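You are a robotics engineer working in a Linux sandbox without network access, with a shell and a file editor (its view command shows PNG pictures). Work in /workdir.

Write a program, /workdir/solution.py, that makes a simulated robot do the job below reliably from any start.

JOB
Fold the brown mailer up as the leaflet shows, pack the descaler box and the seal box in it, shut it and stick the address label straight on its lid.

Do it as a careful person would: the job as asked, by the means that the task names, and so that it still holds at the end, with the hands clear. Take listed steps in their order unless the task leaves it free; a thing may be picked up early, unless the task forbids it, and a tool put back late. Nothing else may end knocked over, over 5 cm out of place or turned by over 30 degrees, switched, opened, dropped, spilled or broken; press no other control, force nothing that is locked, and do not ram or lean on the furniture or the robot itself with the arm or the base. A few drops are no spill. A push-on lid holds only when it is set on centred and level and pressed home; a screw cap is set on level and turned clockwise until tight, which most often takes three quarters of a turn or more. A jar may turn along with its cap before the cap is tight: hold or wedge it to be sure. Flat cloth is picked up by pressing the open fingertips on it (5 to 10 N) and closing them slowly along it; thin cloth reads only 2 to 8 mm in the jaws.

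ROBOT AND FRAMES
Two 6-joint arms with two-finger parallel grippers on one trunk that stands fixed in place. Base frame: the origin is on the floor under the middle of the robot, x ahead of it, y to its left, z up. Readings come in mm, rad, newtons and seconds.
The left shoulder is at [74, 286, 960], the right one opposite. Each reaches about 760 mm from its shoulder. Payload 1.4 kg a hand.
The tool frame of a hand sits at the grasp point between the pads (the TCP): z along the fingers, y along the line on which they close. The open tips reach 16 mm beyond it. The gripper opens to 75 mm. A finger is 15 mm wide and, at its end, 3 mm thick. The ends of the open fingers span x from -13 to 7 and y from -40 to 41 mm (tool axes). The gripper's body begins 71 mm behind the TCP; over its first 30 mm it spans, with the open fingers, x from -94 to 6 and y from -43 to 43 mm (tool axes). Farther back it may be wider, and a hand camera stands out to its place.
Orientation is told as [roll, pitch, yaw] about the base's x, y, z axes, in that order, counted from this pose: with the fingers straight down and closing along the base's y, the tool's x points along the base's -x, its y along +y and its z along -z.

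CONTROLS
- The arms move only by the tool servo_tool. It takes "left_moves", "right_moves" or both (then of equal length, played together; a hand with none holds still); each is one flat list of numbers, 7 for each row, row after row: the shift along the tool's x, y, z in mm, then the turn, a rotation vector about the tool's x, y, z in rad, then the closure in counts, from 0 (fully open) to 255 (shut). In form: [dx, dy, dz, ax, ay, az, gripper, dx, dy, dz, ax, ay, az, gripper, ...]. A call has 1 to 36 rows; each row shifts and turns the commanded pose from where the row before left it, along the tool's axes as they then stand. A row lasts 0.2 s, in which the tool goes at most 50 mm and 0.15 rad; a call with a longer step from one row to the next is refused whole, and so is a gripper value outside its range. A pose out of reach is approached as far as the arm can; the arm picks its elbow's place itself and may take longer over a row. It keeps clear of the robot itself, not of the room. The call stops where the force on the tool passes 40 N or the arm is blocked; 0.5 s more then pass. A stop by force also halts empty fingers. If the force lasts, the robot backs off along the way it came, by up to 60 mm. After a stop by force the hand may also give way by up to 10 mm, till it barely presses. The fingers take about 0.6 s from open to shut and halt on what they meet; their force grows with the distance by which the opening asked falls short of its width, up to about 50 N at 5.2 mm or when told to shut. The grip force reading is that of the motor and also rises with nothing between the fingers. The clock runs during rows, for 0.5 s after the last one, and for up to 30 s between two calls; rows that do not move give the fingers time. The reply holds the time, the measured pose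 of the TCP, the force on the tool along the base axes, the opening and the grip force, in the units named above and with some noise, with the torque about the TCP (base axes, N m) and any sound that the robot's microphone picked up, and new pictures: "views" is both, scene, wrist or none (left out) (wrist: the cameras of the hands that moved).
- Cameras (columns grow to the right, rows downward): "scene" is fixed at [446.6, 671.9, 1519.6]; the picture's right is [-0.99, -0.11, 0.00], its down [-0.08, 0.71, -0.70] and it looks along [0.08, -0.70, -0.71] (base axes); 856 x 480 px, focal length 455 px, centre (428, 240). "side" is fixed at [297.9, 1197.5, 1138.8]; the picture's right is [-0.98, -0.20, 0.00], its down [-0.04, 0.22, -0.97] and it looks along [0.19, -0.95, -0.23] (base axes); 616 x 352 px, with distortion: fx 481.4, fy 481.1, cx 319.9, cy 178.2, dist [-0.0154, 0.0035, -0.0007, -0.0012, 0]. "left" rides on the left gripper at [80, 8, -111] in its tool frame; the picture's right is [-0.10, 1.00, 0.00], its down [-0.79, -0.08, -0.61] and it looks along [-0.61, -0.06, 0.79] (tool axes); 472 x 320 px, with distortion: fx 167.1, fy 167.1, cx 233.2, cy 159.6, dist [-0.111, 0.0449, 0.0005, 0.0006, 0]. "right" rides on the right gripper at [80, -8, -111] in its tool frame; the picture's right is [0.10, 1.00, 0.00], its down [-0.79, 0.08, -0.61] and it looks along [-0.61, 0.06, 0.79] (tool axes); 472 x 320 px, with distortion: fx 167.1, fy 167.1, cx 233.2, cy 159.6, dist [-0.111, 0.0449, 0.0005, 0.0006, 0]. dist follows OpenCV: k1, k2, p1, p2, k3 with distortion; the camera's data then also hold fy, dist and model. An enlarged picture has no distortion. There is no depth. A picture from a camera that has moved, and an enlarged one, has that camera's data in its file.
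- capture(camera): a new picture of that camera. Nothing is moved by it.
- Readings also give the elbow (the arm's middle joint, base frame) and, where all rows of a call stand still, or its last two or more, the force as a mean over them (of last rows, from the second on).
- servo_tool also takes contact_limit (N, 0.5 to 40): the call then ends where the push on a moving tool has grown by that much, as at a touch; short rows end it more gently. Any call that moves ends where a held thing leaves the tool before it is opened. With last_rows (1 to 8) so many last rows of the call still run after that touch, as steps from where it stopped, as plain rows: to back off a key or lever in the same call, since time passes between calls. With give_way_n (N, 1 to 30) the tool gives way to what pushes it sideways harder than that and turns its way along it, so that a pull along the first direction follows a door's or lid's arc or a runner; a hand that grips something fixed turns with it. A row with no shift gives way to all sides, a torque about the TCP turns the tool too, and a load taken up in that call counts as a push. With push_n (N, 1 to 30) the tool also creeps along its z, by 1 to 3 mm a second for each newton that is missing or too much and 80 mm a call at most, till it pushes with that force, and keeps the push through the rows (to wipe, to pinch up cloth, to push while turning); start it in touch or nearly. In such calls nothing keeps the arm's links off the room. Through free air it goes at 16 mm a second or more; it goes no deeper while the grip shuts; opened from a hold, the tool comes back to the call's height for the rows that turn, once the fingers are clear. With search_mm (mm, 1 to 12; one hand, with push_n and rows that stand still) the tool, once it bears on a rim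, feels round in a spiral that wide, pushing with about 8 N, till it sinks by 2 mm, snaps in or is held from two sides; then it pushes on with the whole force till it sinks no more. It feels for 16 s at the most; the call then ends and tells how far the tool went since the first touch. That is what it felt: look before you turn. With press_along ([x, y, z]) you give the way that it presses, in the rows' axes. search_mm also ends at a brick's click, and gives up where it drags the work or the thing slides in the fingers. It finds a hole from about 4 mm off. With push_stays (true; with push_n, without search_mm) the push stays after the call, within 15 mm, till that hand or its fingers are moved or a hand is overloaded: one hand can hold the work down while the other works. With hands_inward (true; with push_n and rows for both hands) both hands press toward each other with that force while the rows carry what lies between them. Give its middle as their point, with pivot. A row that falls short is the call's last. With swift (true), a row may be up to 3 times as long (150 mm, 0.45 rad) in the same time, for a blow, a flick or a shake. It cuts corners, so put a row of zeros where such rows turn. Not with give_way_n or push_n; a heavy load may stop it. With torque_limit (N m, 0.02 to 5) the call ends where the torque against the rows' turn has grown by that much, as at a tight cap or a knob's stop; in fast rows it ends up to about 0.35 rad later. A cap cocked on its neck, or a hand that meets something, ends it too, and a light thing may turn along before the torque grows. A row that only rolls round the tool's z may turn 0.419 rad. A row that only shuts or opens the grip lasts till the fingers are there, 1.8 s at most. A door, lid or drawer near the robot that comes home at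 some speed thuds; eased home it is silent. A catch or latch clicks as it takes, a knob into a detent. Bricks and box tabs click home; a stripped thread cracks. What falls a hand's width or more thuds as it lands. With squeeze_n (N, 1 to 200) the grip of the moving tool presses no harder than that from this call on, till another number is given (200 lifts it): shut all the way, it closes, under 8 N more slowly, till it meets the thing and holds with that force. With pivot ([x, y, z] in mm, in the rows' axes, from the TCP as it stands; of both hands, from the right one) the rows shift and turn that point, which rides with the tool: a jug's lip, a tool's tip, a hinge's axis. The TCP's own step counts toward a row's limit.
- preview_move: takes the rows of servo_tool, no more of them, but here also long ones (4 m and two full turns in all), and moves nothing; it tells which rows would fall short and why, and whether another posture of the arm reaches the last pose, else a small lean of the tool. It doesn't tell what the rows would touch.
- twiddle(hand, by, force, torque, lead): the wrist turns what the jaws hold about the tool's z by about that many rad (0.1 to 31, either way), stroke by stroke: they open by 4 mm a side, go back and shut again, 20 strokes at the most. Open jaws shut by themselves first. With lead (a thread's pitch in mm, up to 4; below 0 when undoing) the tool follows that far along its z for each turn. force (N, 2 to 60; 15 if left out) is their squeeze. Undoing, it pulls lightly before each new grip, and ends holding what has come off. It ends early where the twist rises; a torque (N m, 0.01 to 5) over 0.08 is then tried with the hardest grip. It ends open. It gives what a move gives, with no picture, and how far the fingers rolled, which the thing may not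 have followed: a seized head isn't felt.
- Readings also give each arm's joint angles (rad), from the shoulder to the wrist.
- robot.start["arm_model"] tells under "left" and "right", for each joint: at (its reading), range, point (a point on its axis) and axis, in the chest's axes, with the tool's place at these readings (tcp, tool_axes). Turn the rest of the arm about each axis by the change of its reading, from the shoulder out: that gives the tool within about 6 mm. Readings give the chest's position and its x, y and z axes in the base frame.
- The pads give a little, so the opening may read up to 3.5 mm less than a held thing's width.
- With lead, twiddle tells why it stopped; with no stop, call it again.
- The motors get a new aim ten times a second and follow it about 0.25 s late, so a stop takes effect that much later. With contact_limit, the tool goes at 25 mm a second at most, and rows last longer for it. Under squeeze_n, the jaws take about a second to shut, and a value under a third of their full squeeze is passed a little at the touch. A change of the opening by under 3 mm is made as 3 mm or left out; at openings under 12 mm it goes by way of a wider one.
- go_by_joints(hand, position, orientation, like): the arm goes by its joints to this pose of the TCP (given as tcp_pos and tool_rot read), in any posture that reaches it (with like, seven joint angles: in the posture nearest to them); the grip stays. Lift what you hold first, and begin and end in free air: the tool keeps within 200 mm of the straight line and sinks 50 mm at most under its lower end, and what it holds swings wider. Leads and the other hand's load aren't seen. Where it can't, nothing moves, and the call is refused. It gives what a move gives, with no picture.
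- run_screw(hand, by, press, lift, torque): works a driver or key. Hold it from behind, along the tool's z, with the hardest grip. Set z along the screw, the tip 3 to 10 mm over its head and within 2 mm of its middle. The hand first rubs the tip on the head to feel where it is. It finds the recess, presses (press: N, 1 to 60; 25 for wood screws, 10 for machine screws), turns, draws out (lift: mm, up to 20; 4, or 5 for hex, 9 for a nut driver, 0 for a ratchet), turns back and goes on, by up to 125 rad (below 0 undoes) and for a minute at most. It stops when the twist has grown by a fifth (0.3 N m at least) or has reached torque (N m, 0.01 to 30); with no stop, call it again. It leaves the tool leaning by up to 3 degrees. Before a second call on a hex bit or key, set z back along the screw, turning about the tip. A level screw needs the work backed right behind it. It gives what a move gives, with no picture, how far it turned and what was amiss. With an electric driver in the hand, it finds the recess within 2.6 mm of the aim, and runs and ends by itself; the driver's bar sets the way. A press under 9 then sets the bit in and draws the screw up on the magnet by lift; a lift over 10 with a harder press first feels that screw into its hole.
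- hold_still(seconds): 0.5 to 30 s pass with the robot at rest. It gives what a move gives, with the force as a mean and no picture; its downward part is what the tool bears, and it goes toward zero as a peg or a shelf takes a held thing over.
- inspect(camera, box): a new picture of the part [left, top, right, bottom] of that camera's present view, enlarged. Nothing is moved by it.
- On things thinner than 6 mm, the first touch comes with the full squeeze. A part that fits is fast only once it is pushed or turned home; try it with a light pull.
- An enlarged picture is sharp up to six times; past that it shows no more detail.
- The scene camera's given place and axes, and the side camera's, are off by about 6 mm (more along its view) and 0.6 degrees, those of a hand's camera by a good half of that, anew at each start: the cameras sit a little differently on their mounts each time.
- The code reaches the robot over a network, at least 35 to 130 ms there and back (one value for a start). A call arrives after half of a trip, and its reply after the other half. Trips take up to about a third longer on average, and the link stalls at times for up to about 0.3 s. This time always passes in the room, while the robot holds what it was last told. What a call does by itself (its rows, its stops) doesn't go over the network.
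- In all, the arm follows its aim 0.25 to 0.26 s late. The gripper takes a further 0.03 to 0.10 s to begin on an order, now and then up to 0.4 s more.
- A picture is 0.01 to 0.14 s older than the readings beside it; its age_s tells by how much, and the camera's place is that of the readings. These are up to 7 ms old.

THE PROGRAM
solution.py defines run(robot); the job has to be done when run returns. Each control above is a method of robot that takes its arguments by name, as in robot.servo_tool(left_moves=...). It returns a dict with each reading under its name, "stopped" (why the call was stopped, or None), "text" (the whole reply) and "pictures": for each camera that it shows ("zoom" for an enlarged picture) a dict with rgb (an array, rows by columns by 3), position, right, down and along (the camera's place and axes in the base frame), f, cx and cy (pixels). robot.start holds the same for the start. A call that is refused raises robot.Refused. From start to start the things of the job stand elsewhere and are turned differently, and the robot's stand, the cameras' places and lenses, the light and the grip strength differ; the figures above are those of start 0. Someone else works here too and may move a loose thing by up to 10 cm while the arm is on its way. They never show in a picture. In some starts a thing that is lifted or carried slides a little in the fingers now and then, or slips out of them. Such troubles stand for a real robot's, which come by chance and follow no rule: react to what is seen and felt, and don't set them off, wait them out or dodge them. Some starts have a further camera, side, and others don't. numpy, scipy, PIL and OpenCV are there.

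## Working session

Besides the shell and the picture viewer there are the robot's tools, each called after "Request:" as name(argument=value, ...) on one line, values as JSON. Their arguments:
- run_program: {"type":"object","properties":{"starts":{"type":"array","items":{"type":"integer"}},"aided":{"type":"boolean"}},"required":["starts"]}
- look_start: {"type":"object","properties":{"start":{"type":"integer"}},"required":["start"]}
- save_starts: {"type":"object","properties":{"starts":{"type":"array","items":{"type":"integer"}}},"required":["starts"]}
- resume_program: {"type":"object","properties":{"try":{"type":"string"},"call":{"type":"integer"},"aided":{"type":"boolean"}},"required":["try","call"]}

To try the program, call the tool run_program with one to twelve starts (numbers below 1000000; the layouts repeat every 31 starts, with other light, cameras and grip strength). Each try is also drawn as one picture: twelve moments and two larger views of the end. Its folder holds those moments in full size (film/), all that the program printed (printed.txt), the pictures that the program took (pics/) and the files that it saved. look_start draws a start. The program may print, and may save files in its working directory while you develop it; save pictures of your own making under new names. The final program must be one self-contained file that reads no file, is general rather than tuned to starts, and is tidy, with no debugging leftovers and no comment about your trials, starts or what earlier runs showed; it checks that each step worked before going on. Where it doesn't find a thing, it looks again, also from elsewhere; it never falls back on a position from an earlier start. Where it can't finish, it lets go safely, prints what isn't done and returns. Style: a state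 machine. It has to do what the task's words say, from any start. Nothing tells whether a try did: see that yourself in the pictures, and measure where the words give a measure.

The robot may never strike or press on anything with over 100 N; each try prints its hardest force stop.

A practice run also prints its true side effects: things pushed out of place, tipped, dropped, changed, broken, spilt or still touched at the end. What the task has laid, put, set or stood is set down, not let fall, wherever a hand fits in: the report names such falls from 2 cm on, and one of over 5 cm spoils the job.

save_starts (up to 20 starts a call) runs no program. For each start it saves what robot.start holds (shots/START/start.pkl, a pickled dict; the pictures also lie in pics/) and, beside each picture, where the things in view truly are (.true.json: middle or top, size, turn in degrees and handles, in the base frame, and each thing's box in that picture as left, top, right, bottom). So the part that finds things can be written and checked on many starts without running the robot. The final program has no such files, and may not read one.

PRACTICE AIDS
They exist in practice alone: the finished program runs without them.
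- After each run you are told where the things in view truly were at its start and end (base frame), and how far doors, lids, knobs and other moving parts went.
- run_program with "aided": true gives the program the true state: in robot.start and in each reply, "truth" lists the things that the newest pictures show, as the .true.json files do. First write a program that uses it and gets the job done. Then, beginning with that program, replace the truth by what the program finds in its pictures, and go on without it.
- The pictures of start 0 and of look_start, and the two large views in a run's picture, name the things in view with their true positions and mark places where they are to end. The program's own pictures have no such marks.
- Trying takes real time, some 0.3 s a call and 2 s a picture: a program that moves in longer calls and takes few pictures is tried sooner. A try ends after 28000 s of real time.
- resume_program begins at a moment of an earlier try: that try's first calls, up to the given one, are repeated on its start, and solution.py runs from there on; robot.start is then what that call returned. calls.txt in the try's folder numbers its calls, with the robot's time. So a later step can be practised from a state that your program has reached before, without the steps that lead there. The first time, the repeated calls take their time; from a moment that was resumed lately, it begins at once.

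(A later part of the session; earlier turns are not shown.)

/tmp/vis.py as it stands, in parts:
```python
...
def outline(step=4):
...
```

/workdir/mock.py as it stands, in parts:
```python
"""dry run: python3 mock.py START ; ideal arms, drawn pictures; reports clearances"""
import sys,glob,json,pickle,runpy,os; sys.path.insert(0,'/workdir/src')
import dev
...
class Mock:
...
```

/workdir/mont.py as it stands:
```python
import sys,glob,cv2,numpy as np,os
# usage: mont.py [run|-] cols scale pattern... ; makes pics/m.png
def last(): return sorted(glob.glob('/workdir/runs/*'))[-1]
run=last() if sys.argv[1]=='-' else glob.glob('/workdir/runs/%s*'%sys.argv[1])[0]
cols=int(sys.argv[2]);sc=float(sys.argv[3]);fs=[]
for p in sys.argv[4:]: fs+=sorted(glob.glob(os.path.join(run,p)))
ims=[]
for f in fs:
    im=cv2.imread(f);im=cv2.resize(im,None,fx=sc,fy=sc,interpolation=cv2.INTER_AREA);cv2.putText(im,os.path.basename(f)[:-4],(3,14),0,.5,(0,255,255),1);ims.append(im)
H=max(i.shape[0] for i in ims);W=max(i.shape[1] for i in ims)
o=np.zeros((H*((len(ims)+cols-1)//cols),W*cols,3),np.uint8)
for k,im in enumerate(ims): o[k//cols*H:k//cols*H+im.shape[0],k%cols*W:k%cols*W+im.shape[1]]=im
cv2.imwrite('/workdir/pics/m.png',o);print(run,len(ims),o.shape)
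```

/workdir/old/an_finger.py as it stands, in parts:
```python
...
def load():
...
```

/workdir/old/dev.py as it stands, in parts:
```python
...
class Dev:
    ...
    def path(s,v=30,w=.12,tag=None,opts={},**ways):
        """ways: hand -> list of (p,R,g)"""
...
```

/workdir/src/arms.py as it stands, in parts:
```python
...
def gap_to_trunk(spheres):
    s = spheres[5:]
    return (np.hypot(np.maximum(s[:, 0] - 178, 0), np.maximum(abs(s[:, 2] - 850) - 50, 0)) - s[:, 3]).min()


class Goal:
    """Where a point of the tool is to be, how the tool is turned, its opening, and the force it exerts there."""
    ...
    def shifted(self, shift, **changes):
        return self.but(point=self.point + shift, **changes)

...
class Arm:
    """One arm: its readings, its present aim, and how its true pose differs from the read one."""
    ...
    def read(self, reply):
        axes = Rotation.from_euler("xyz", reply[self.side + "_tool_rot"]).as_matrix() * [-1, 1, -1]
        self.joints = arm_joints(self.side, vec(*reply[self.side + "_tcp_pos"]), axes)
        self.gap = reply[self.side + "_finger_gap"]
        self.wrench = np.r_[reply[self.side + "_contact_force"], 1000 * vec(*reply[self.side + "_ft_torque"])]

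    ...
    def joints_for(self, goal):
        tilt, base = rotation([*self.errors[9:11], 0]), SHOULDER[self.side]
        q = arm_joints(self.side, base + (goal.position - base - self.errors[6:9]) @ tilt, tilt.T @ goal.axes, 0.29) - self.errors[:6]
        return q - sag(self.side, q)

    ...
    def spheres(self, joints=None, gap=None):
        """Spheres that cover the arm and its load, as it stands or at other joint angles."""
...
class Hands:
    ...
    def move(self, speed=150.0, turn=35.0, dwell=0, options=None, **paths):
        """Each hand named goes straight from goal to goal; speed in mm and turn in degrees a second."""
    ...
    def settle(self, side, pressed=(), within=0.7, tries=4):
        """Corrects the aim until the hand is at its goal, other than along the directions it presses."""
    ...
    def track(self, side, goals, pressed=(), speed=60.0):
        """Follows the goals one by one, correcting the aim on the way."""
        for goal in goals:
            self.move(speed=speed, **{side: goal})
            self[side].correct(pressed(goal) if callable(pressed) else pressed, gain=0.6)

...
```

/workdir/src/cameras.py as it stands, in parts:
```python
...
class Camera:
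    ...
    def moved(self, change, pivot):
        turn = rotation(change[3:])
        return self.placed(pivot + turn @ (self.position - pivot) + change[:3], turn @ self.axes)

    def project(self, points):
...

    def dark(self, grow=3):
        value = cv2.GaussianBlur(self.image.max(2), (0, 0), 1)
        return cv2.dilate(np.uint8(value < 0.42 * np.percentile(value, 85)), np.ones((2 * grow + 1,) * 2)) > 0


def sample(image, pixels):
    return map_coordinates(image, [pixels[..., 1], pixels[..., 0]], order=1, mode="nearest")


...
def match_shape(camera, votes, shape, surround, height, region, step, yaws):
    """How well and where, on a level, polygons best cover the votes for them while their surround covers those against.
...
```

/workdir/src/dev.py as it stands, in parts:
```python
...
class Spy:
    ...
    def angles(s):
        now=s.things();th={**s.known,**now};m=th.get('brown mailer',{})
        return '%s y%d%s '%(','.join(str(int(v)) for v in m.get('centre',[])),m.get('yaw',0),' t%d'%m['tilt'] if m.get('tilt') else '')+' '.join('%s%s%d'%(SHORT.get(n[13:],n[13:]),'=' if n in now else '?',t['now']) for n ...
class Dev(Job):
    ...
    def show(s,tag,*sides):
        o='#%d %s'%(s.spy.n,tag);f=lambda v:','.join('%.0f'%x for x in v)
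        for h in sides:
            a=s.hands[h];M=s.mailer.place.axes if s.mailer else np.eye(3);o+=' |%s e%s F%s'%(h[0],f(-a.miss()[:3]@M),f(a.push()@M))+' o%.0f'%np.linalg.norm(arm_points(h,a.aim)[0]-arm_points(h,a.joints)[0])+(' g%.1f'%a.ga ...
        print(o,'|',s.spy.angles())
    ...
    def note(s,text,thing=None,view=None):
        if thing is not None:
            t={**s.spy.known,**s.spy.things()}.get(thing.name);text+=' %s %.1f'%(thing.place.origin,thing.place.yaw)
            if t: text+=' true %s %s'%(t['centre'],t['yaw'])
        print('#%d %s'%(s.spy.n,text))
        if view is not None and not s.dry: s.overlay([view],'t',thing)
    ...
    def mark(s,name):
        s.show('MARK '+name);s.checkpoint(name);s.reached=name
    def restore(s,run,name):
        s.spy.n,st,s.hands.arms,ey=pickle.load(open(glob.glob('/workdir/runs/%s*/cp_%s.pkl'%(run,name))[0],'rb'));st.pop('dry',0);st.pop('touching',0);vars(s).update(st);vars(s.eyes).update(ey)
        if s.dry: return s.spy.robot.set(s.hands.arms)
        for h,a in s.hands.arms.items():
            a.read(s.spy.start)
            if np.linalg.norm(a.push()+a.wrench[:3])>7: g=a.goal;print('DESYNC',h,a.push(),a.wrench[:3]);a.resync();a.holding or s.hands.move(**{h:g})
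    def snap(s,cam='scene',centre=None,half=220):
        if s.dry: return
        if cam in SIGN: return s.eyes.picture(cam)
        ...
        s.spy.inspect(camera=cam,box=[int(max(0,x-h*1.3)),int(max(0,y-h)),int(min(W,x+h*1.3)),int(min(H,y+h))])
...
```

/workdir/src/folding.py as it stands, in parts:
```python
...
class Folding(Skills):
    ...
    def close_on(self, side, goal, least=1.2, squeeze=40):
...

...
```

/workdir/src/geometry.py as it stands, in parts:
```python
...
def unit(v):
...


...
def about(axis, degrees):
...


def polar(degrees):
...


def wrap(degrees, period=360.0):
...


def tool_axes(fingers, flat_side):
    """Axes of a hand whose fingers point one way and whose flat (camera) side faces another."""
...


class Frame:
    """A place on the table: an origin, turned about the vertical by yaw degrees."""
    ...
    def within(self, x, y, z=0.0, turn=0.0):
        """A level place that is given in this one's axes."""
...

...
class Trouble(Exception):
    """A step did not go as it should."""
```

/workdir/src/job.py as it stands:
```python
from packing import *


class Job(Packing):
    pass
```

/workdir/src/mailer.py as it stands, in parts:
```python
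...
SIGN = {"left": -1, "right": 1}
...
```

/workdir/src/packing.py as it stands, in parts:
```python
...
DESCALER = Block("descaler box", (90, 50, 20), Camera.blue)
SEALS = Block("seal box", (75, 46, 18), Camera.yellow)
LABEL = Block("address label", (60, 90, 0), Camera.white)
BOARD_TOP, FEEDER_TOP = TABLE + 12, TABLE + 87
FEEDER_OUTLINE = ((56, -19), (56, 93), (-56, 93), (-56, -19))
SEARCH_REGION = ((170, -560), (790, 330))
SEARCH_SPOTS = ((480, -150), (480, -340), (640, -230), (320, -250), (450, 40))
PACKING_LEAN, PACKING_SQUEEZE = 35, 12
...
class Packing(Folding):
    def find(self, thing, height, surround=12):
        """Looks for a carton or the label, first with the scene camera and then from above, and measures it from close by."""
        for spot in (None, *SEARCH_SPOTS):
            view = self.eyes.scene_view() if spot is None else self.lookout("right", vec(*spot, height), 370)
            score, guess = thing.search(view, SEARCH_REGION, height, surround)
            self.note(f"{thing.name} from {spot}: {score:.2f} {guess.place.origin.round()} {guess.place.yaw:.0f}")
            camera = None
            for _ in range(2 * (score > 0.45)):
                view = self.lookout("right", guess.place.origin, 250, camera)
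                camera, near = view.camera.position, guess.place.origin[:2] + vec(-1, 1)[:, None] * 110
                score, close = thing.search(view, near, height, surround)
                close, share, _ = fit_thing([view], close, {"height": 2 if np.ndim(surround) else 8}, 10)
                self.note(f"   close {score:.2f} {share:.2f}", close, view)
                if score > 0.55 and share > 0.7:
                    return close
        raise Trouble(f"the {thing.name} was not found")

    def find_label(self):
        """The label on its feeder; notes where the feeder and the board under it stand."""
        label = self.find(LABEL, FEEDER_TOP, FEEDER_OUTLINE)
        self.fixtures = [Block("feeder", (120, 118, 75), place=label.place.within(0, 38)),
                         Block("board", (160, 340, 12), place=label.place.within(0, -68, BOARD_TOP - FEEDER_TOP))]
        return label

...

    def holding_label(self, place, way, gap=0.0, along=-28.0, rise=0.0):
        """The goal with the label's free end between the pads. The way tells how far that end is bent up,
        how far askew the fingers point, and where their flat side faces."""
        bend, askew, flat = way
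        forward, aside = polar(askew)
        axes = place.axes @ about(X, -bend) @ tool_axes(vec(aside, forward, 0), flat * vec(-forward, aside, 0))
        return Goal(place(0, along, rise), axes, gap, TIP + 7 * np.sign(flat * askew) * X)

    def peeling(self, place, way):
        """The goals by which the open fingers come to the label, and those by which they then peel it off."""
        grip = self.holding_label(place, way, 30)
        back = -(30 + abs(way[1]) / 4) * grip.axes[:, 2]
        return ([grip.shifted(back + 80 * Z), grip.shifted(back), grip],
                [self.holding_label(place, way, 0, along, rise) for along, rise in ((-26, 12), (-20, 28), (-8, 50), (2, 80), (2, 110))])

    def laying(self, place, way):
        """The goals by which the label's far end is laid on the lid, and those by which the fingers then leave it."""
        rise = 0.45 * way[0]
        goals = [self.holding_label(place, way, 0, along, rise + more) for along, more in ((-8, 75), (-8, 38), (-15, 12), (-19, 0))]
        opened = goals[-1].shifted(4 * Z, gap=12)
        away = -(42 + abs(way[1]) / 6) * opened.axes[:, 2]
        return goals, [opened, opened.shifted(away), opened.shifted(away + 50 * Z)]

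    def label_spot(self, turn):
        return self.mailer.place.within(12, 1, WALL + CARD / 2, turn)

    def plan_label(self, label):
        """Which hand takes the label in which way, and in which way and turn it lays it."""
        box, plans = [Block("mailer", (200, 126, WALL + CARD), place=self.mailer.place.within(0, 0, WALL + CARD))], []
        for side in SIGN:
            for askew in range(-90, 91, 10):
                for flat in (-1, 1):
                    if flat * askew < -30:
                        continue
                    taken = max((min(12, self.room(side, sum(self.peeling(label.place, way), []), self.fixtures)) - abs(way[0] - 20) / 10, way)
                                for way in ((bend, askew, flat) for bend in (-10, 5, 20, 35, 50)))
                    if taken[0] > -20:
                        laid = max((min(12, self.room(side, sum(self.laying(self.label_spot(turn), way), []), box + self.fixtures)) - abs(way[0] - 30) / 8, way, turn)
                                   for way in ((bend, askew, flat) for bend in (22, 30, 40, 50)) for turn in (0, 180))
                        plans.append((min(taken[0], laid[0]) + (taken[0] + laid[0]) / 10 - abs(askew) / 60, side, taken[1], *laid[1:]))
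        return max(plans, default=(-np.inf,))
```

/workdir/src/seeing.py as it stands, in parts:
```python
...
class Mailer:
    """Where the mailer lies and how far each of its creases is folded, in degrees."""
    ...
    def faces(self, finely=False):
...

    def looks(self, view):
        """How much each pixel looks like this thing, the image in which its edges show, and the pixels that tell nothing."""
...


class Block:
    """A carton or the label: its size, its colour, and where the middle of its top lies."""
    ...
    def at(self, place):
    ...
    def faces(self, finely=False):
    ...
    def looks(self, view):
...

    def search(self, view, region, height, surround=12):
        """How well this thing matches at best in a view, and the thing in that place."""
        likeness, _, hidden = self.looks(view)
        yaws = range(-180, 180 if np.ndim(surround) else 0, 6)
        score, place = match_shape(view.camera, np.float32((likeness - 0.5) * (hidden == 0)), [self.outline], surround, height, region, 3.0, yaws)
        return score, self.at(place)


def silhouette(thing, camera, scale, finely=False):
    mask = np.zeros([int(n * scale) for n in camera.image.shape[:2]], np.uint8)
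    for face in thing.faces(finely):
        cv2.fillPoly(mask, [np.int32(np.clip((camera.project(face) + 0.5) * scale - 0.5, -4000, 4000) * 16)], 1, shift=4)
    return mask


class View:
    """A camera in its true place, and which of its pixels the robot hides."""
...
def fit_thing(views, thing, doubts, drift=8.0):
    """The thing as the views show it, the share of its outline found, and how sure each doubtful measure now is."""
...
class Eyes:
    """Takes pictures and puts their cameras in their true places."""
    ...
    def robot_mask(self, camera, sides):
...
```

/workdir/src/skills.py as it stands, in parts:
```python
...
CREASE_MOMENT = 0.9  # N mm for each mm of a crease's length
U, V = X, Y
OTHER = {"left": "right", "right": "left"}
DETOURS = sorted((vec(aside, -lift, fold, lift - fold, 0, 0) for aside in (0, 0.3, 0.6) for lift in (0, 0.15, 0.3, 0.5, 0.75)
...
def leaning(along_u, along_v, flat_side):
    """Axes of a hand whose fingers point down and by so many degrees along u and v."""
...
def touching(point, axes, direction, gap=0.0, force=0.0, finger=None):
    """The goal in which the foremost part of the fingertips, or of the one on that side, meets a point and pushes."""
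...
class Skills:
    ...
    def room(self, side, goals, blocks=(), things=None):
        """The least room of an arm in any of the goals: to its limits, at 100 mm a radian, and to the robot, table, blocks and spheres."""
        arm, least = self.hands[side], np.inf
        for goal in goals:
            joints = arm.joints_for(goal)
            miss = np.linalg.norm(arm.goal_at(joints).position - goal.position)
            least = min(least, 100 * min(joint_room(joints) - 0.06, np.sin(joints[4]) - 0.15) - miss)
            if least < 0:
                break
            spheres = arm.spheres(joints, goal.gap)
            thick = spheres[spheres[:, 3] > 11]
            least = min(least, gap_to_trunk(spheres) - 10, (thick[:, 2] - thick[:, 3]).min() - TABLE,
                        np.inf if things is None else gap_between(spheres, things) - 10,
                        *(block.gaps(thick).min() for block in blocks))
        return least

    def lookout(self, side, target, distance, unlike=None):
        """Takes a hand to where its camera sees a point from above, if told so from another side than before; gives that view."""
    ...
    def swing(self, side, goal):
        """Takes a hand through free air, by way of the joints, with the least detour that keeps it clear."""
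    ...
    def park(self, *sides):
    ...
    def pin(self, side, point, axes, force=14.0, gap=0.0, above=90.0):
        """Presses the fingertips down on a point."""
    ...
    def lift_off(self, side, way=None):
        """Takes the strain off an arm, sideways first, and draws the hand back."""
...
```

```bash
cd /workdir; python3 - <<'EOF'
p='src/packing.py';s=open(p).read()
i=s.index('    def holding_label(')
s=s[:i]+'''    def holding_label(self, place, way, gap=0.0, along=-28.0, rise=0.0):
        """The goal with the label's free end between the pads. The way tells how far that end is bent up and twisted,
        how far askew the fingers point, and where their flat side faces."""
        bend, twist, askew, flat = way
        forward, aside = polar(askew)
        axes = about(Y, np.sign(askew) * twist) @ about(X, -bend) @ tool_axes(vec(aside, forward, 0), flat * vec(-forward, aside, 0))
        return Goal(place(-8 * aside, along, rise), place.axes @ axes, gap, TIP + 7 * np.sign(flat * askew) * X)

    def peeling(self, place, way):
        """The goals by which the open fingers come to the label, and those by which they then peel it off."""
        grip = self.holding_label(place, way, 30 + way[1] / 2)
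        back = -30 * grip.axes[:, 2]
        return ([grip.shifted(1.3 * back + 80 * Z), grip.shifted(1.3 * back), grip],
                [self.holding_label(place, way, 0, along, rise) for along, rise in ((-26, 12), (-20, 28), (-8, 50), (2, 80), (2, 110))])

    def laying(self, place, way):
        """The goals by which the label's far end is laid on the lid, and those by which the fingers then leave it."""
        rise = 0.45 * way[0] + 0.2 * way[1]
        goals = [self.holding_label(place, way, 0, along, rise + more) for along, more in ((-8, 75), (-8, 38), (-15, 12), (-19, 0))]
        opened = goals[-1].shifted(4 * Z, gap=12 + way[1] / 4)
        away = -45 * opened.axes[:, 2]
        return goals, [opened, opened.shifted(away), opened.shifted(away + 50 * Z)]

    def label_spot(self, turn):
        return self.mailer.place.within(12, 1, WALL + CARD / 2, turn)

    def plan_label(self, label):
        """Which hand takes the label in which way, and in which way and turn it lays it."""
        box, plans = [Block("mailer", (200, 126, WALL + CARD), place=self.mailer.place.within(0, 0, WALL + CARD))], []
        for side in SIGN:
            for askew, flat in ((askew, flat) for askew in range(-90, 91, 10) for flat in (-1, 1) if flat * askew >= -30):
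                twists = (0, 12, 24, 36) if abs(askew) > 30 else (0,)
                taken = max((min(12, self.room(side, sum(self.peeling(label.place, way), []), self.fixtures)) - abs(way[0] - 20) / 8 - way[1] / 6, way)
                            for way in ((bend, twist, askew, flat) for bend in (5, 20, 35, 50) for twist in twists))
                if taken[0] > -20:
                    laid = max((min(12, self.room(side, sum(self.laying(self.label_spot(turn), way), []), box + self.fixtures)) - abs(way[0] - 30) / 8 - way[1] / 6, way, turn)
                               for way in ((bend, twist, askew, flat) for bend in (22, 30, 40, 50) for twist in twists) for turn in (0, 180))
                    plans.append((min(taken[0], laid[0]) + (taken[0] + laid[0]) / 10 - abs(askew) / 60, side, taken[1], *laid[1:]))
        return max(plans, default=(-np.inf,))

    def peel(self, side, label, way):
        hands, (coming, leaving) = self.hands, self.peeling(label.place, way)
        self.swing(side, coming[0])
        hands.move(speed=100, **{side: coming[1]})
        hands.settle(side, within=1.5)
        hands.move(speed=50, **{side: coming[2]})
        hands.settle(side, within=1.2)
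        self.show("astride", side)
        self.snap(centre=label.place.origin, half=70)
        self.close_on(side, coming[2], -np.inf, 30)
        self.snap(centre=label.place.origin, half=70)
        hands.move(speed=50, **{side: leaving})
        self.snap(centre=label.place.origin + 100 * Z, half=70)
        straight = self.holding_label(label.place, (0, 0, *way[2:]))
        hands[side].load = np.c_[(label.place(np.outer((-15, 5, 20), Y)) - straight.position) @ straight.axes, np.full(3, 32)]

    def stick(self, side, way, turn):
        """The label's far end is laid on the lid and pinned by the other hand; the fingers then slide off its glue."""
        hands, other, spot = self.hands, OTHER[side], self.label_spot(turn)
        coming, leaving = self.laying(spot, way)
        self.swing(side, coming[0])
        hands.move(speed=80, **{side: coming[1]})
        hands.settle(side, within=1.5)
        self.snap(centre=spot.origin, half=80)
        hands.track(side, coming[2:], speed=30)
        self.show("laid", side)
        self.snap(centre=spot.origin, half=80)
        hands[side].holding = False
        things = np.vstack([hands[side].spheres(hands[side].joints_for(goal), goal.gap) for goal in leaving[:2]])

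        def merit(lean, axes):
            goal = touching(spot(0, 33, 0), axes, -Z)
            return min(25, self.room(other, [goal, goal.shifted(90 * unit(Z - axes[:, 2]))], self.fixtures, things)) - lean / 10, axes

        _, axes = max((merit(lean, about(Z, bearing) @ leaning(lean, 0, vec(*polar(facing), 0)))
                       for lean in (0, 15, 30, 45) for bearing in range(0, 360, 30) for facing in (0, 90, 180, 270)), key=lambda pair: pair[0])
        self.pin(other, spot(0, 33, 0), axes, force=6)
        self.show("pinned", side, other)
        self.snap(centre=spot.origin, half=80)
        hands.move(dwell=3, **{side: leaving[0]})
        hands.move(speed=30, **{side: leaving[1]})
        self.snap(centre=spot.origin, half=80)
        hands.move(**{side: leaving[2]})
        self.park(side)
        self.lift_off(other)
        self.park(other)

    def dab(self, place):
        """Presses the label on, from its pinned end to the other, with both fingertips."""
        hands, axes = self.hands, place.axes @ leaning(0, 0, Y * np.sign(-place.axes[0, 1]))
        self.swing("left", Goal(place(0, 38, 70), axes, 28))
        hands.move(left=Goal(place(0, 38, 12), axes, 28))
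        hands.settle("left", within=1.5)
        for along in np.linspace(38, -38, 8):
            goal = Goal(place(0, along, 0), axes, 28)
            hands.move(speed=80, left=[goal.shifted(11 * Z), goal.shifted(3 * Z)])
            hands.move(speed=50, dwell=2, left=goal.but(force=-9 * Z))
            self.show(f"dab {along:.0f}", "left")
            hands.move(speed=80, left=goal.shifted(12 * Z))
        hands.move(left=goal.shifted(80 * Z))
        self.park("left")
'''
open(p,'w').write(s)
EOF
cat > /tmp/s/p2.py <<'EOF'
import sys,json,pickle,time; sys.path.insert(0,'/workdir/src'); sys.path.insert(0,'/workdir')
from mock import *
lay=json.load(open('/workdir/layouts.json'))
d=Dev(Mock(0));d.dry=True
for n in (0,3,5,7,8,13,15,16,18,19,24,25,26,27,28,29):
    x,y,a=lay[str(n)]['label'];L=Frame(x,y,np.degrees(a),827);o='%2d'%n;label=LABEL.at(L)
    d.fixtures = [Block("feeder", (120, 118, 75), place=label.place.within(0, 38)),Block("board", (160, 340, 12), place=label.place.within(0, -68, BOARD_TOP - FEEDER_TOP))]
    t=time.time()
    for pl in(Frame(385,220,-105),Frame(430,160,-105)):
        d.mailer=Mailer(pl);r=d.plan_label(label);o+=' | %.0f %s'%(r[0],str(r[1:]).replace(' ',''))
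    print(o,'%.0fs'%(time.time()-t),flush=True)
EOF
python3 /tmp/s/p2.py
```

```text
 0 | 14 ('right',(20,0,50,1),(30,0,50,1),180) | 11 ('right',(35,0,60,1),(40,0,60,1),180) 3s
 3 | -12 ('left',(20,12,-90,-1),(30,36,-90,-1),180) | -8 ('left',(20,12,-90,-1),(30,36,-90,-1),180) 1s
 5 | -12 ('left',(20,12,-90,-1),(30,36,-90,-1),180) | -8 ('left',(20,12,-90,-1),(30,36,-90,-1),180) 1s
 7 | 8 ('right',(35,12,-80,-1),(30,24,-80,-1),0) | 8 ('right',(35,12,-80,-1),(40,12,-80,-1),0) 2s
 8 | 11 ('left',(5,0,-20,1),(50,0,-20,1),0) | 12 ('left',(5,0,-20,1),(40,0,-20,1),0) 3s
13 | 9 ('right',(20,24,50,1),(30,0,50,1),180) | 9 ('right',(20,24,50,1),(50,0,50,1),180) 2s
15 | 11 ('left',(20,0,-10,1),(50,0,-10,1),0) | 13 ('left',(20,0,-10,1),(40,0,-10,1),0) 3s
16 | 6 ('right',(20,36,-90,-1),(30,24,-90,-1),0) | 6 ('right',(20,36,-90,-1),(40,12,-90,-1),0) 2s
18 | 8 ('right',(20,24,80,1),(50,0,80,1),180) | 8 ('right',(20,24,80,1),(50,0,80,1),180) 2s
19 | 11 ('right',(35,0,60,1),(40,0,60,1),180) | 11 ('right',(20,12,70,1),(30,12,70,1),180) 2s
24 | 6 ('right',(20,36,90,1),(40,12,90,1),180) | 6 ('right',(20,36,90,1),(40,12,90,1),180) 2s
25 | 8 ('right',(20,24,80,1),(50,0,80,1),180) | 8 ('right',(20,24,80,1),(50,0,80,1),180) 2s
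26 | 5 ('right',(50,24,50,1),(40,0,50,1),180) | 4 ('right',(35,36,60,1),(50,12,60,1),180) 3s
27 | 11 ('left',(35,0,10,1),(50,0,10,1),0) | 12 ('left',(35,0,10,1),(40,0,10,1),0) 3s
28 | 11 ('left',(5,0,-10,1),(50,0,-10,1),0) | 12 ('left',(5,0,-10,1),(40,0,-10,1),0) 4s
29 | 9 ('right',(20,12,80,1),(50,0,80,1),180) | 8 ('right',(20,12,80,1),(30,24,80,1),180) 2s
```

```bash
cd /workdir; cat > solution.py <<'EOF'
import sys; sys.path.insert(0,'/workdir/src')
from dev import *
@quietly
def run(d):
    d.restore('082_start0','K');H=d.hands;d.mind_board=False;d.mailer.angles['lid']=90;d.held=None
    if d.dry:
        label=LABEL.at(Frame(616,-241,-17,827));d.fixtures=[]
    else: label=d.find_label()
    print(d.plan_label(label))
    def lab(tag): t=d.spy.things().get('address label',{});print(tag,[t.get(k) for k in('centre','yaw','tilt','foot_top_z')])
    d.label=label;d.mark('K1')
    d.peel('right',label,(20,32,70,1));lab('peeled');d.mark('K2')
    d.stick('right',(30,24,70,1),180);lab('stuck');d.mark('K3')
    d.dab(d.label_spot(180));lab('dabbed');d.snap(centre=d.label_spot(180).origin,half=90)
EOF
python3 mock.py 0 2>&1 | tail; cat /tmp/mock/out.txt | head -3; grep -n "checkpoint" runs/082_start0/log.txt
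```

```text
mock done []
(11.2125, 'right', (35, 0, 60, 1), (40, 0, 60, 1), 180)
#656 MARK K1 |  y0 
#659 astride |r e-0,-0,-0 F0,0,0 o0 |  y0 
4:checkpoint K call 656
11:checkpoint K2 call 671
```

Request:
resume_program(try="082_start0", call=656, aided=true)

```text
start 0: the program ran to its end; ended at 984 s after 5 calls; force stops 0; side effects: none; picture: runs/085_start0/film.png
truly, at the start (base frame, mm): brown mailer middle [424.0, 115.0, 741.0], turned -84.0 degrees; descaler box middle [561.0, -416.0, 762.0], turned -17.0 degrees; brown mailer inside top [428.0, 115.0, 743.0], turned -84.0 degrees; seal box middle [586.0, -335.0, 761.0], turned -17.0 degrees; address label middle [616.0, -241.0, 827.0], turned -17.0 degrees; brown mailer right front ear middle [345.0, -16.0, 741.0], turned to -0.0 degrees (shut 90.0, open 0.0); brown mailer front wall middle [332.0, 106.0, 741.0], turned to 0.0 degrees (shut 90.0, open 0.0); brown mailer right outer wall middle [437.0, -15.0, 741.0], turned to 0.0 degrees (shut 90.0, open 0.0); brown mailer right wall top middle [440.0, -49.0, 741.0], turned to 0.0 degrees (shut 90.0, open 0.0); brown mailer left front ear middle [321.0, 228.0, 741.0], turned to -0.0 degrees (shut 90.0, open 0.0); brown mailer right inner wall middle [443.0, -84.0, 741.0], turned to 0.0 degrees (shut 90.0, open 0.0); brown mailer left outer wall middle [412.0, 244.0, 741.0], turned to 0.0 degrees (shut 90.0, open 0.0); brown mailer right back ear middle [527.0, 2.0, 741.0], turned to 0.0 degrees (shut 90.0, open 0.0); brown mailer back wall middle [517.0, 124.0, 741.0], turned to -0.0 degrees (shut 90.0, open 0.0); brown mailer left wall top middle [408.0, 279.0, 741.0], turned to 0.0 degrees (shut 90.0, open 0.0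); brown mailer left inner wall middle [405.0, 313.0, 741.0], turned to 0.0 degrees (shut 90.0, open 0.0)
truly, at the end (base frame, mm): descaler box middle [561.0, -416.0, 762.0], turned -17.0 degrees; seal box middle [586.0, -335.0, 761.0], turned -17.0 degrees; address label middle [616.0, -241.0, 827.0], turned -17.0 degrees; label feeder middle [627.0, -205.0, 789.0], turned -17.0 degrees; service pack board middle [595.0, -306.0, 746.0], turned -17.0 degrees; brown mailer right wall top middle [352.0, 64.0, 805.0], turned to 79.7 degrees (shut 90.0, open 0.0); brown mailer right outer wall middle [352.0, 61.0, 773.0], turned to 89.7 degrees (shut 90.0, open 0.0); brown mailer right inner wall middle [352.0, 68.0, 775.0], turned to 99.5 degrees (shut 90.0, open 0.0); brown mailer back wall middle [414.0, 158.0, 773.0], turned to 91.2 degrees (shut 90.0, open 0.0); brown mailer lid middle [354.0, 159.0, 802.0], turned to 91.0 degrees (shut 90.0, open 0.0); brown mailer left wall top middle [356.0, 254.0, 805.0], turned to 80.8 degrees (shut 90.0, open 0.0); brown mailer left outer wall middle [356.0, 258.0, 773.0], turned to 89.6 degrees (shut 90.0, open 0.0); brown mailer left inner wall middle [356.0, 251.0, 775.0], turned to 98.5 degrees (shut 90.0, open 0.0); brown mailer left lid wing middle [356.0, 245.0, 779.0], turned to 91.8 degrees (shut 90.0, open 0.0)
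truly, parts that move: brown mailer right front ear turns from 90 (shut) to 0 (open) degrees: -0 at the start, -0 to -0 on the way, -0 at the end; brown mailer front wall turns from 90 (shut) to 0 (open) degrees: 0 at the start, 0 to 0 on the way, 0 at the end; brown mailer right outer wall turns from 90 (shut) to 0 (open) degrees: 0 at the start, 0 to 89.7 on the way, 89.7 at the end; brown mailer right wall top turns from 90 (shut) to 0 (open) degrees: 0 at the start, 0 to 79.7 on the way, 79.7 at the end; brown mailer left front ear turns from 90 (shut) to 0 (open) degrees: -0 at the start, -0 to -0 on the way, -0 at the end; brown mailer right inner wall turns from 90 (shut) to 0 (open) degrees: 0 at the start, 0 to 99.5 on the way, 99.5 at the end; brown mailer left outer wall turns from 90 (shut) to 0 (open) degrees: 0 at the start, 0 to 89.6 on the way, 89.6 at the end; brown mailer right back ear turns from 90 (shut) to 0 (open) degrees: 0 at the start, 0 to 0 on the way, 0 at the end
TROUBLE the right hand cannot reach [ 612. -226.  896.] ['12, in run', '170, in peel', '95, in swing', '254, in move']
reached K1
```

```bash
cd /workdir; cut -c1-150 runs/085_start0/log.txt; python3 mont.py 085 3 1 'ov_*png' 'pics/*right.png'
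```

```text
#657 address label from None: 0.83 [ 616. -249.  827.] -18
#660    close 0.87 1.00 [ 612.8 -245.1  828.9] 162.6 true [616.0, -241.0, 827.0] -17.0
(10.65, 'right', (20, 0, -60, -1), (50, 0, -60, -1), 0)
#660 MARK K1 |  y0 B=91 lw=91 LO=89 LT=80 LID=91 RI=99 RT=79
checkpoint K1 call 660
TROUBLE the right hand cannot reach [ 612. -226.  896.] ['12, in run', '170, in peel', '95, in swing', '254, in move']
#660 trouble |l e-1,2,1 F0,0,-1 o2 |r e-3,-2,-3 F0,0,0 o4 |  y0 B=91 lw=91 LO=89 LT=80 LID=91 RI=99 RT=79
/workdir/runs/085_start0 2 (640, 2832, 3)
```

View /workdir/pics/m.png

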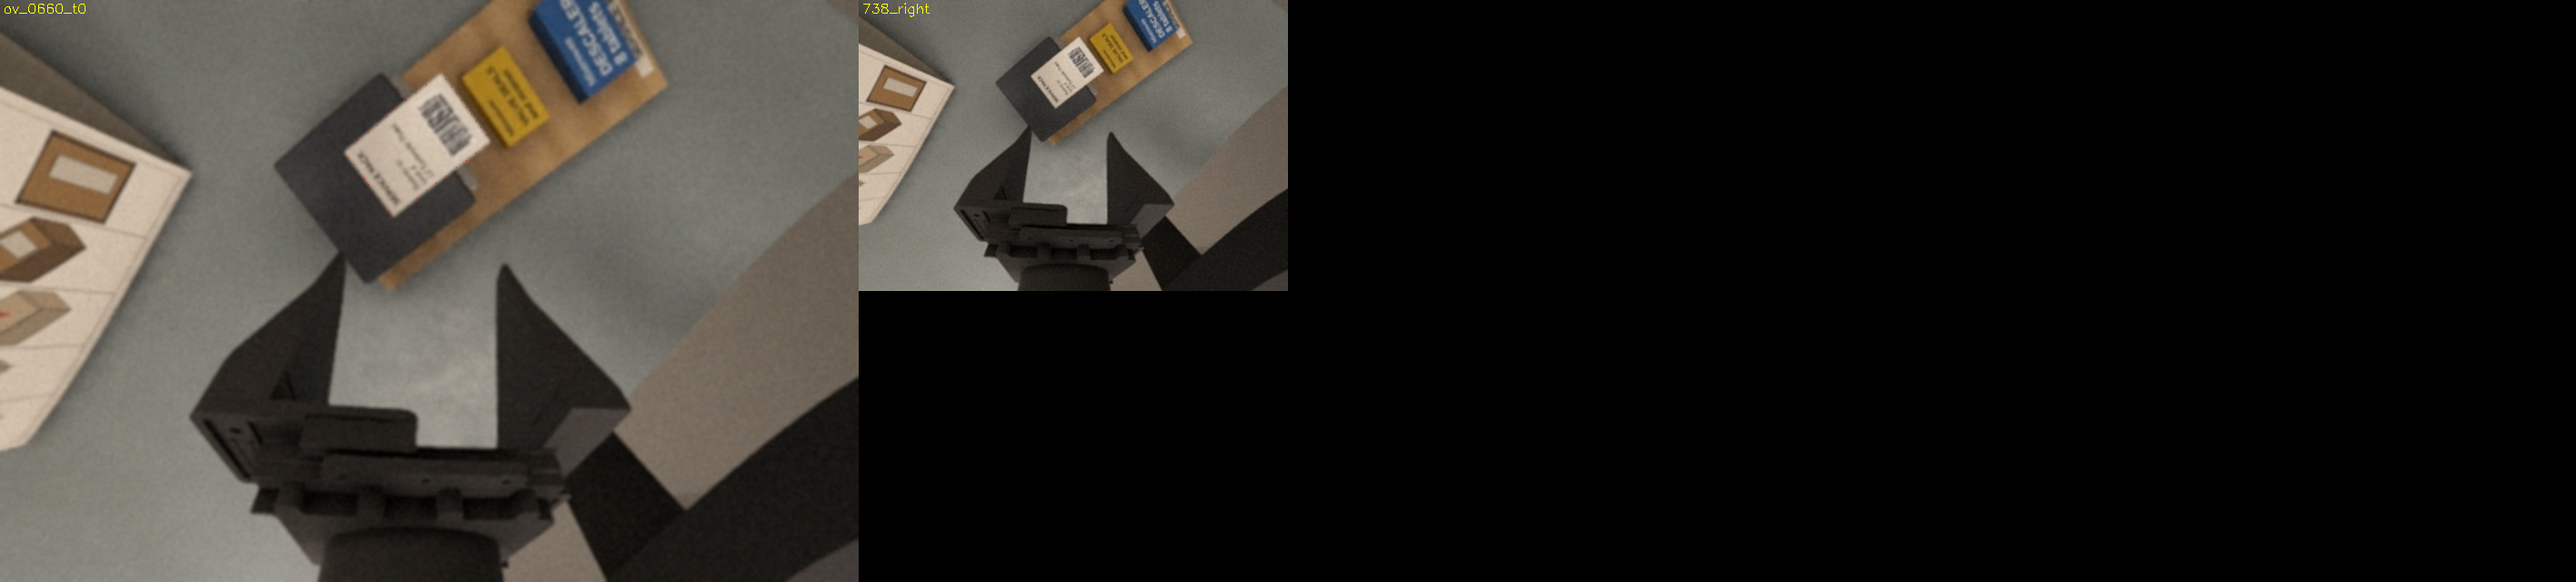

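```bash
cd /workdir; python3 - <<'EOF'
import json,glob,numpy as np
names=set()
for n in range(31):
    th={}
    for f in glob.glob('shots/%d/pics/*.true.json'%n):
        j=json.load(open(f)); j=j['things'] if isinstance(j,dict) else j
        for t in j: th[t['name']]=t
    names|=set(k for k in th if not k.startswith('brown'))
print(names)
EOF
python3 - <<'EOF'
import cv2,numpy as np
ims=[cv2.resize(cv2.imread('/workdir/shots/%d/pics/'%n+sorted(f for f in __import__('os').listdir('/workdir/shots/%d/pics'%n) if f.endswith('scene.png'))[0]),(642,360),interpolation=cv2.INTER_AREA) for n in (3,5,8,10,12,21,28,9,19)]
cv2.imwrite('/workdir/pics/m.png',np.vstack([np.hstack(ims[i:i+3]) for i in(0,3,6)]))
EOF
```

```text
{'descaler box', 'label feeder', 'address label', 'seal box', 'service pack board'}
```

View /workdir/pics/m.png

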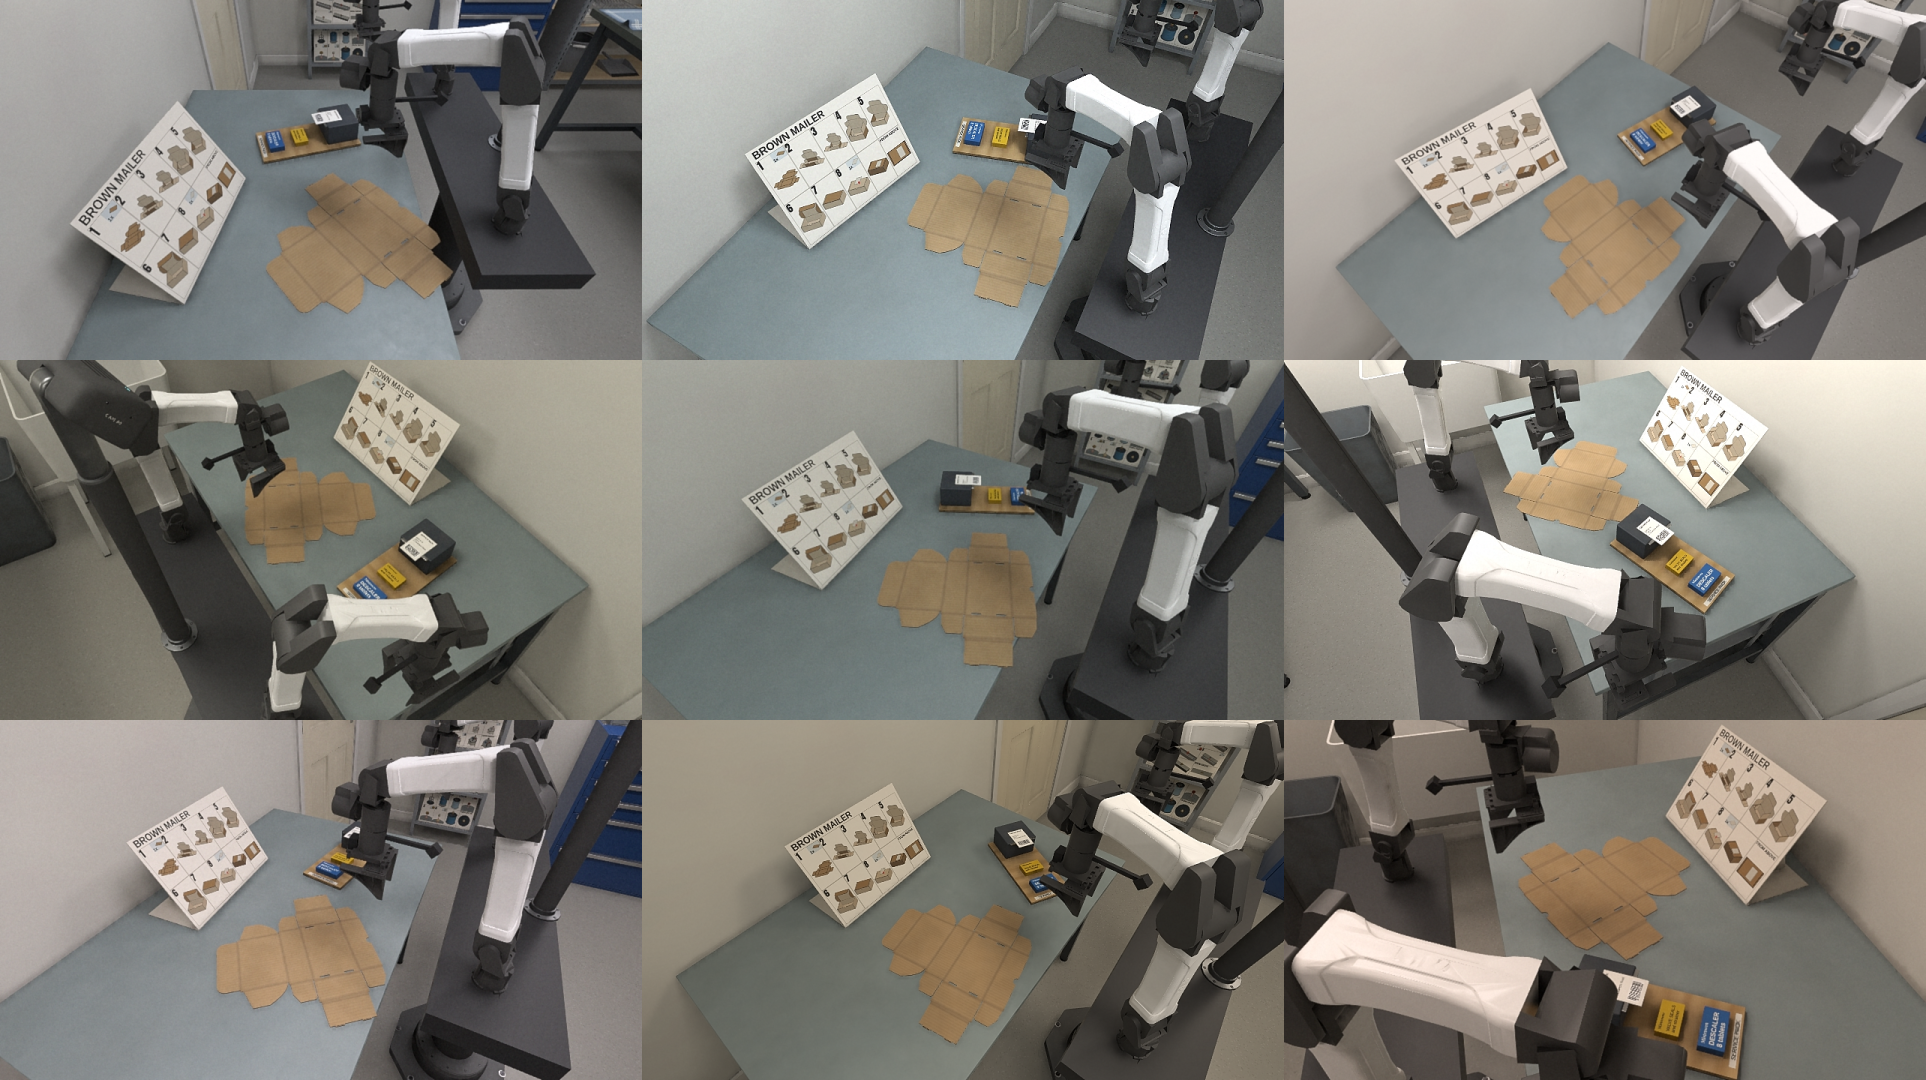

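```bash
cd /workdir; python3 - <<'EOF'
p='src/skills.py';s=open(p).read()
s=s.replace('''            least = min(least, gap_to_trunk(spheres) - 10, (thick[:, 2] - thick[:, 3]).min() - TABLE,''','''            before_leaflet = np.maximum(LEAFLET_FOOT[0] + (thick[:, 2] - TABLE) / 2 - thick[:, 0], LEAFLET_FOOT[1] - thick[:, 1])
            least = min(least, gap_to_trunk(spheres) - 10, (np.minimum(thick[:, 2] - TABLE, before_leaflet) - thick[:, 3]).min(),''')
s=s.replace('''U, V = X, Y
''','''LEAFLET_FOOT = vec(660, -10)  # the leaflet's easel takes up the table beyond this corner
U, V = X, Y
''')
open(p,'w').write(s)
p='src/seeing.py';s=open(p).read()
old=s[s.index('    def search(self, view'):s.index('def silhouette(')]
s=s.replace(old,'''    def search(self, view, region, height, stand=None):
        """How well this thing matches at best in a view, and the thing in that place; it may lie on a dark stand of a given outline."""
        likeness, _, hidden = self.looks(view)
        against = 1 - likeness if stand is None else view.camera.dark(0) + 0.0
        score, place = match_shape(view.camera, np.float32((likeness - against) / 2 * (hidden == 0)), [self.outline],
                                   12 if stand is None else stand, height, region, 3.0, range(-180, 0 if stand is None else 180, 6))
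        return score, self.at(place)


''')
open(p,'w').write(s)
p='src/cameras.py';s=open(p).read()
s=s.replace('''    def dark(self, grow=3):''','''    def black(self):
        return np.clip((0.55 - self.image.max(2) / np.percentile(self.image.min(2), 99.8)) / 0.12, 0, 1)

    def dark(self, grow=3):''')
open(p,'w').write(s)
p='src/seeing.py';s=open(p).read()
s=s.replace("view.camera.dark(0) + 0.0","view.camera.black()")
open(p,'w').write(s)
p='src/packing.py';s=open(p).read()
s=s.replace('def find(self, thing, height, surround=12):','def find(self, thing, height, stand=None):').replace('height, surround)','height, stand)').replace('2 if np.ndim(surround) else 8','2 if stand else 8')
s=s.replace('''                    return close
''','''                    return close, view.camera
''')
s=s.replace('''        label = self.find(LABEL, FEEDER_TOP, FEEDER_OUTLINE)
''','''        label, camera = self.find(LABEL, FEEDER_TOP, FEEDER_OUTLINE)
        barcode = np.mgrid[-18:19:2, -33:-18:2, :1].reshape(3, -1).T
        label = label.at(min((label.place, label.place.moved(0, 0, 180)), key=lambda place: sample(camera.image.min(2), camera.project(place(barcode))).mean()))
''')
open(p,'w').write(s)
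EOF
cat > /tmp/s/v1.py <<'EOF'
import sys,json,pickle,time; sys.path.insert(0,'/workdir/src')
from job import *
np.set_printoptions(precision=0,suppress=True)
lay=json.load(open('/workdir/layouts.json'))
for n in range(0,40):
    st=pickle.load(open(f'/workdir/shots/{n}/start.pkl','rb'));x,y,a=lay[str(n%31)]['label'];L=Frame(x,y,np.degrees(a),827)
    class H(dict): robot=type('R',(),{'start':st})
    h=H({s:Arm(s,st) for s in SIGN});e=Eyes(h);c=e.scene;v=View(c,e.robot_mask(c,SIGN));o='%2d'%n
    for th,z,s,stand in((LABEL,827,0,FEEDER_OUTLINE),(SEALS,770,-98.5,None),(DESCALER,772,-183.5,None)):
        sc,g=th.search(v,SEARCH_REGION,z,stand);err=np.linalg.norm((g.place.origin-L(0,s,0))[:2]);ye=wrap(g.place.yaw-L.yaw,360 if stand else 180)
        o+=' | %.2f %s'%(sc,'ok %d %d'%(err,ye) if err<40 else 'WRONG')
    print(o)
EOF
python3 /tmp/s/v1.py
```

```text
 0 | 0.91 ok 7 -1 | 0.51 ok 30 -55 | 0.70 ok 17 -7
 1 | 0.69 WRONG | 0.81 ok 20 -5 | 0.71 ok 19 1
 2 | 0.60 WRONG | 0.37 ok 14 -3 | 0.27 WRONG
 3 | 0.90 ok 13 2 | 0.75 ok 4 -4 | 0.74 ok 3 2
 4 | 0.60 ok 17 -168 | 0.61 ok 23 -6 | 0.41 ok 23 -12
 5 | 0.78 WRONG | 0.78 ok 16 -5 | 0.83 ok 16 1
 6 | 0.77 ok 10 -1 | 0.69 ok 16 11 | 0.76 ok 14 5
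 7 | 0.88 ok 4 0 | 0.80 ok 8 -6 | 0.82 ok 8 0
 8 | 0.81 ok 4 -1 | 0.79 ok 8 5 | 0.77 ok 7 -1
 9 | 0.80 WRONG | 0.51 WRONG | 0.29 WRONG
10 | 0.93 ok 7 -1 | 0.74 ok 11 5 | 0.46 ok 10 5
11 | 0.65 ok 12 179 | 0.78 ok 9 -1 | 0.73 ok 9 -1
12 | 0.83 ok 17 2 | 0.72 ok 28 2 | 0.30 ok 36 2
13 | 0.53 WRONG | 0.67 ok 18 -28 | 0.80 ok 15 2
14 | 0.87 ok 13 -2 | 0.76 ok 10 -2 | 0.66 ok 12 4
15 | 0.76 ok 1 0 | 0.25 WRONG | 0.23 WRONG
16 | 0.39 ok 16 -124 | 0.69 ok 9 -4 | 0.71 ok 4 -4
17 | 0.51 WRONG | 0.29 WRONG | 0.63 ok 11 4
18 | 0.91 ok 1 -1 | 0.77 ok 4 -1 | 0.62 ok 3 -1
19 | 0.40 WRONG | 0.28 ok 17 81 | 0.57 ok 8 3
20 | 0.59 WRONG | 0.26 WRONG | 0.47 ok 16 0
21 | 0.89 ok 2 0 | 0.81 ok 6 0 | 0.72 ok 4 -6
22 | 0.88 ok 4 4 | 0.77 ok 5 4 | 0.53 ok 6 4
23 | 0.88 ok 7 0 | 0.71 ok 20 -18 | 0.63 ok 17 -12
24 | 0.41 WRONG | 0.58 ok 19 10 | 0.64 ok 9 -2
25 | 0.91 ok 25 4 | 0.46 ok 26 28 | 0.30 WRONG
26 | 0.75 ok 25 -178 | 0.81 ok 22 -4 | 0.77 ok 21 2
27 | 0.52 ok 19 -178 | 0.65 ok 15 -4 | 0.30 ok 11 -4
28 | 0.42 WRONG | 0.27 WRONG | 0.45 ok 21 -9
29 | 0.79 ok 18 -4 | 0.81 ok 17 2 | 0.89 ok 17 2
30 | 0.88 ok 5 -1 | 0.29 WRONG | 0.30 WRONG
31 | 0.91 ok 12 -1 | 0.66 ok 25 -31 | 0.71 ok 9 -1
32 | 0.40 WRONG | 0.26 WRONG | 0.57 ok 37 19
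33 | 0.71 WRONG | 0.65 ok 24 3 | 0.48 ok 24 3
34 | 0.88 ok 21 2 | 0.71 ok 18 -4 | 0.75 ok 15 2
35 | 0.86 ok 8 0 | 0.66 ok 13 0 | 0.25 WRONG
36 | 0.87 ok 6 1 | 0.70 ok 11 -5 | 0.61 ok 13 1
37 | 0.82 WRONG | 0.50 ok 16 -85 | 0.54 ok 27 -7
38 | 0.77 ok 17 -180 | 0.78 ok 25 0 | 0.77 ok 24 0
39 | 0.86 ok 22 179 | 0.71 ok 31 -7 | 0.67 ok 29 5
```

```bash
cd /workdir; python3 - <<'EOF'
p='src/packing.py';s=open(p).read()
old=s[s.index('    def find(self, thing'):s.index('    def find_label(')]
s=s.replace(old,'''    def find(self, thing, height, stand=None):
        """Looks for a carton or the label from above, from one place after another, and measures it from close by."""
        for spot in SEARCH_SPOTS:
            score, guess = thing.search(self.lookout("right", vec(*spot, height), 370), spot + vec(-1, 1)[:, None] * (280, 230), height, stand)
            self.note(f"{thing.name} from {spot}: {score:.2f} {guess.place.origin.round()} {guess.place.yaw:.0f}")
            camera = None
            for _ in range(2 * (score > 0.55)):
                view = self.lookout("right", guess.place.origin, 250, camera and camera.position)
                camera, near = view.camera, guess.place.origin[:2] + vec(-1, 1)[:, None] * 110
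                score, close = thing.search(view, near, height, stand)
                close, share, _ = fit_thing([view], close, {"height": 2 if stand else 8}, 10)
                self.note(f"   close {score:.2f} {share:.2f}", close, view)
                if score > 0.6 and share > 0.7:
                    return close, camera
        raise Trouble(f"the {thing.name} was not found")

''')
s=s.replace('''SEARCH_REGION = ((170, -560), (790, 330))
SEARCH_SPOTS = ((480, -150), (480, -340), (640, -230), (320, -250), (450, 40))''','''SEARCH_SPOTS = ((480, -220), (580, -330), (600, -130), (350, -330), (350, -130), (430, 40))''')
open(p,'w').write(s)
EOF
sed -i "s/d.restore('082_start0','K')/d.restore('082_start0','K')/" solution.py; python3 mock.py 0
```

```text
mock done []
```

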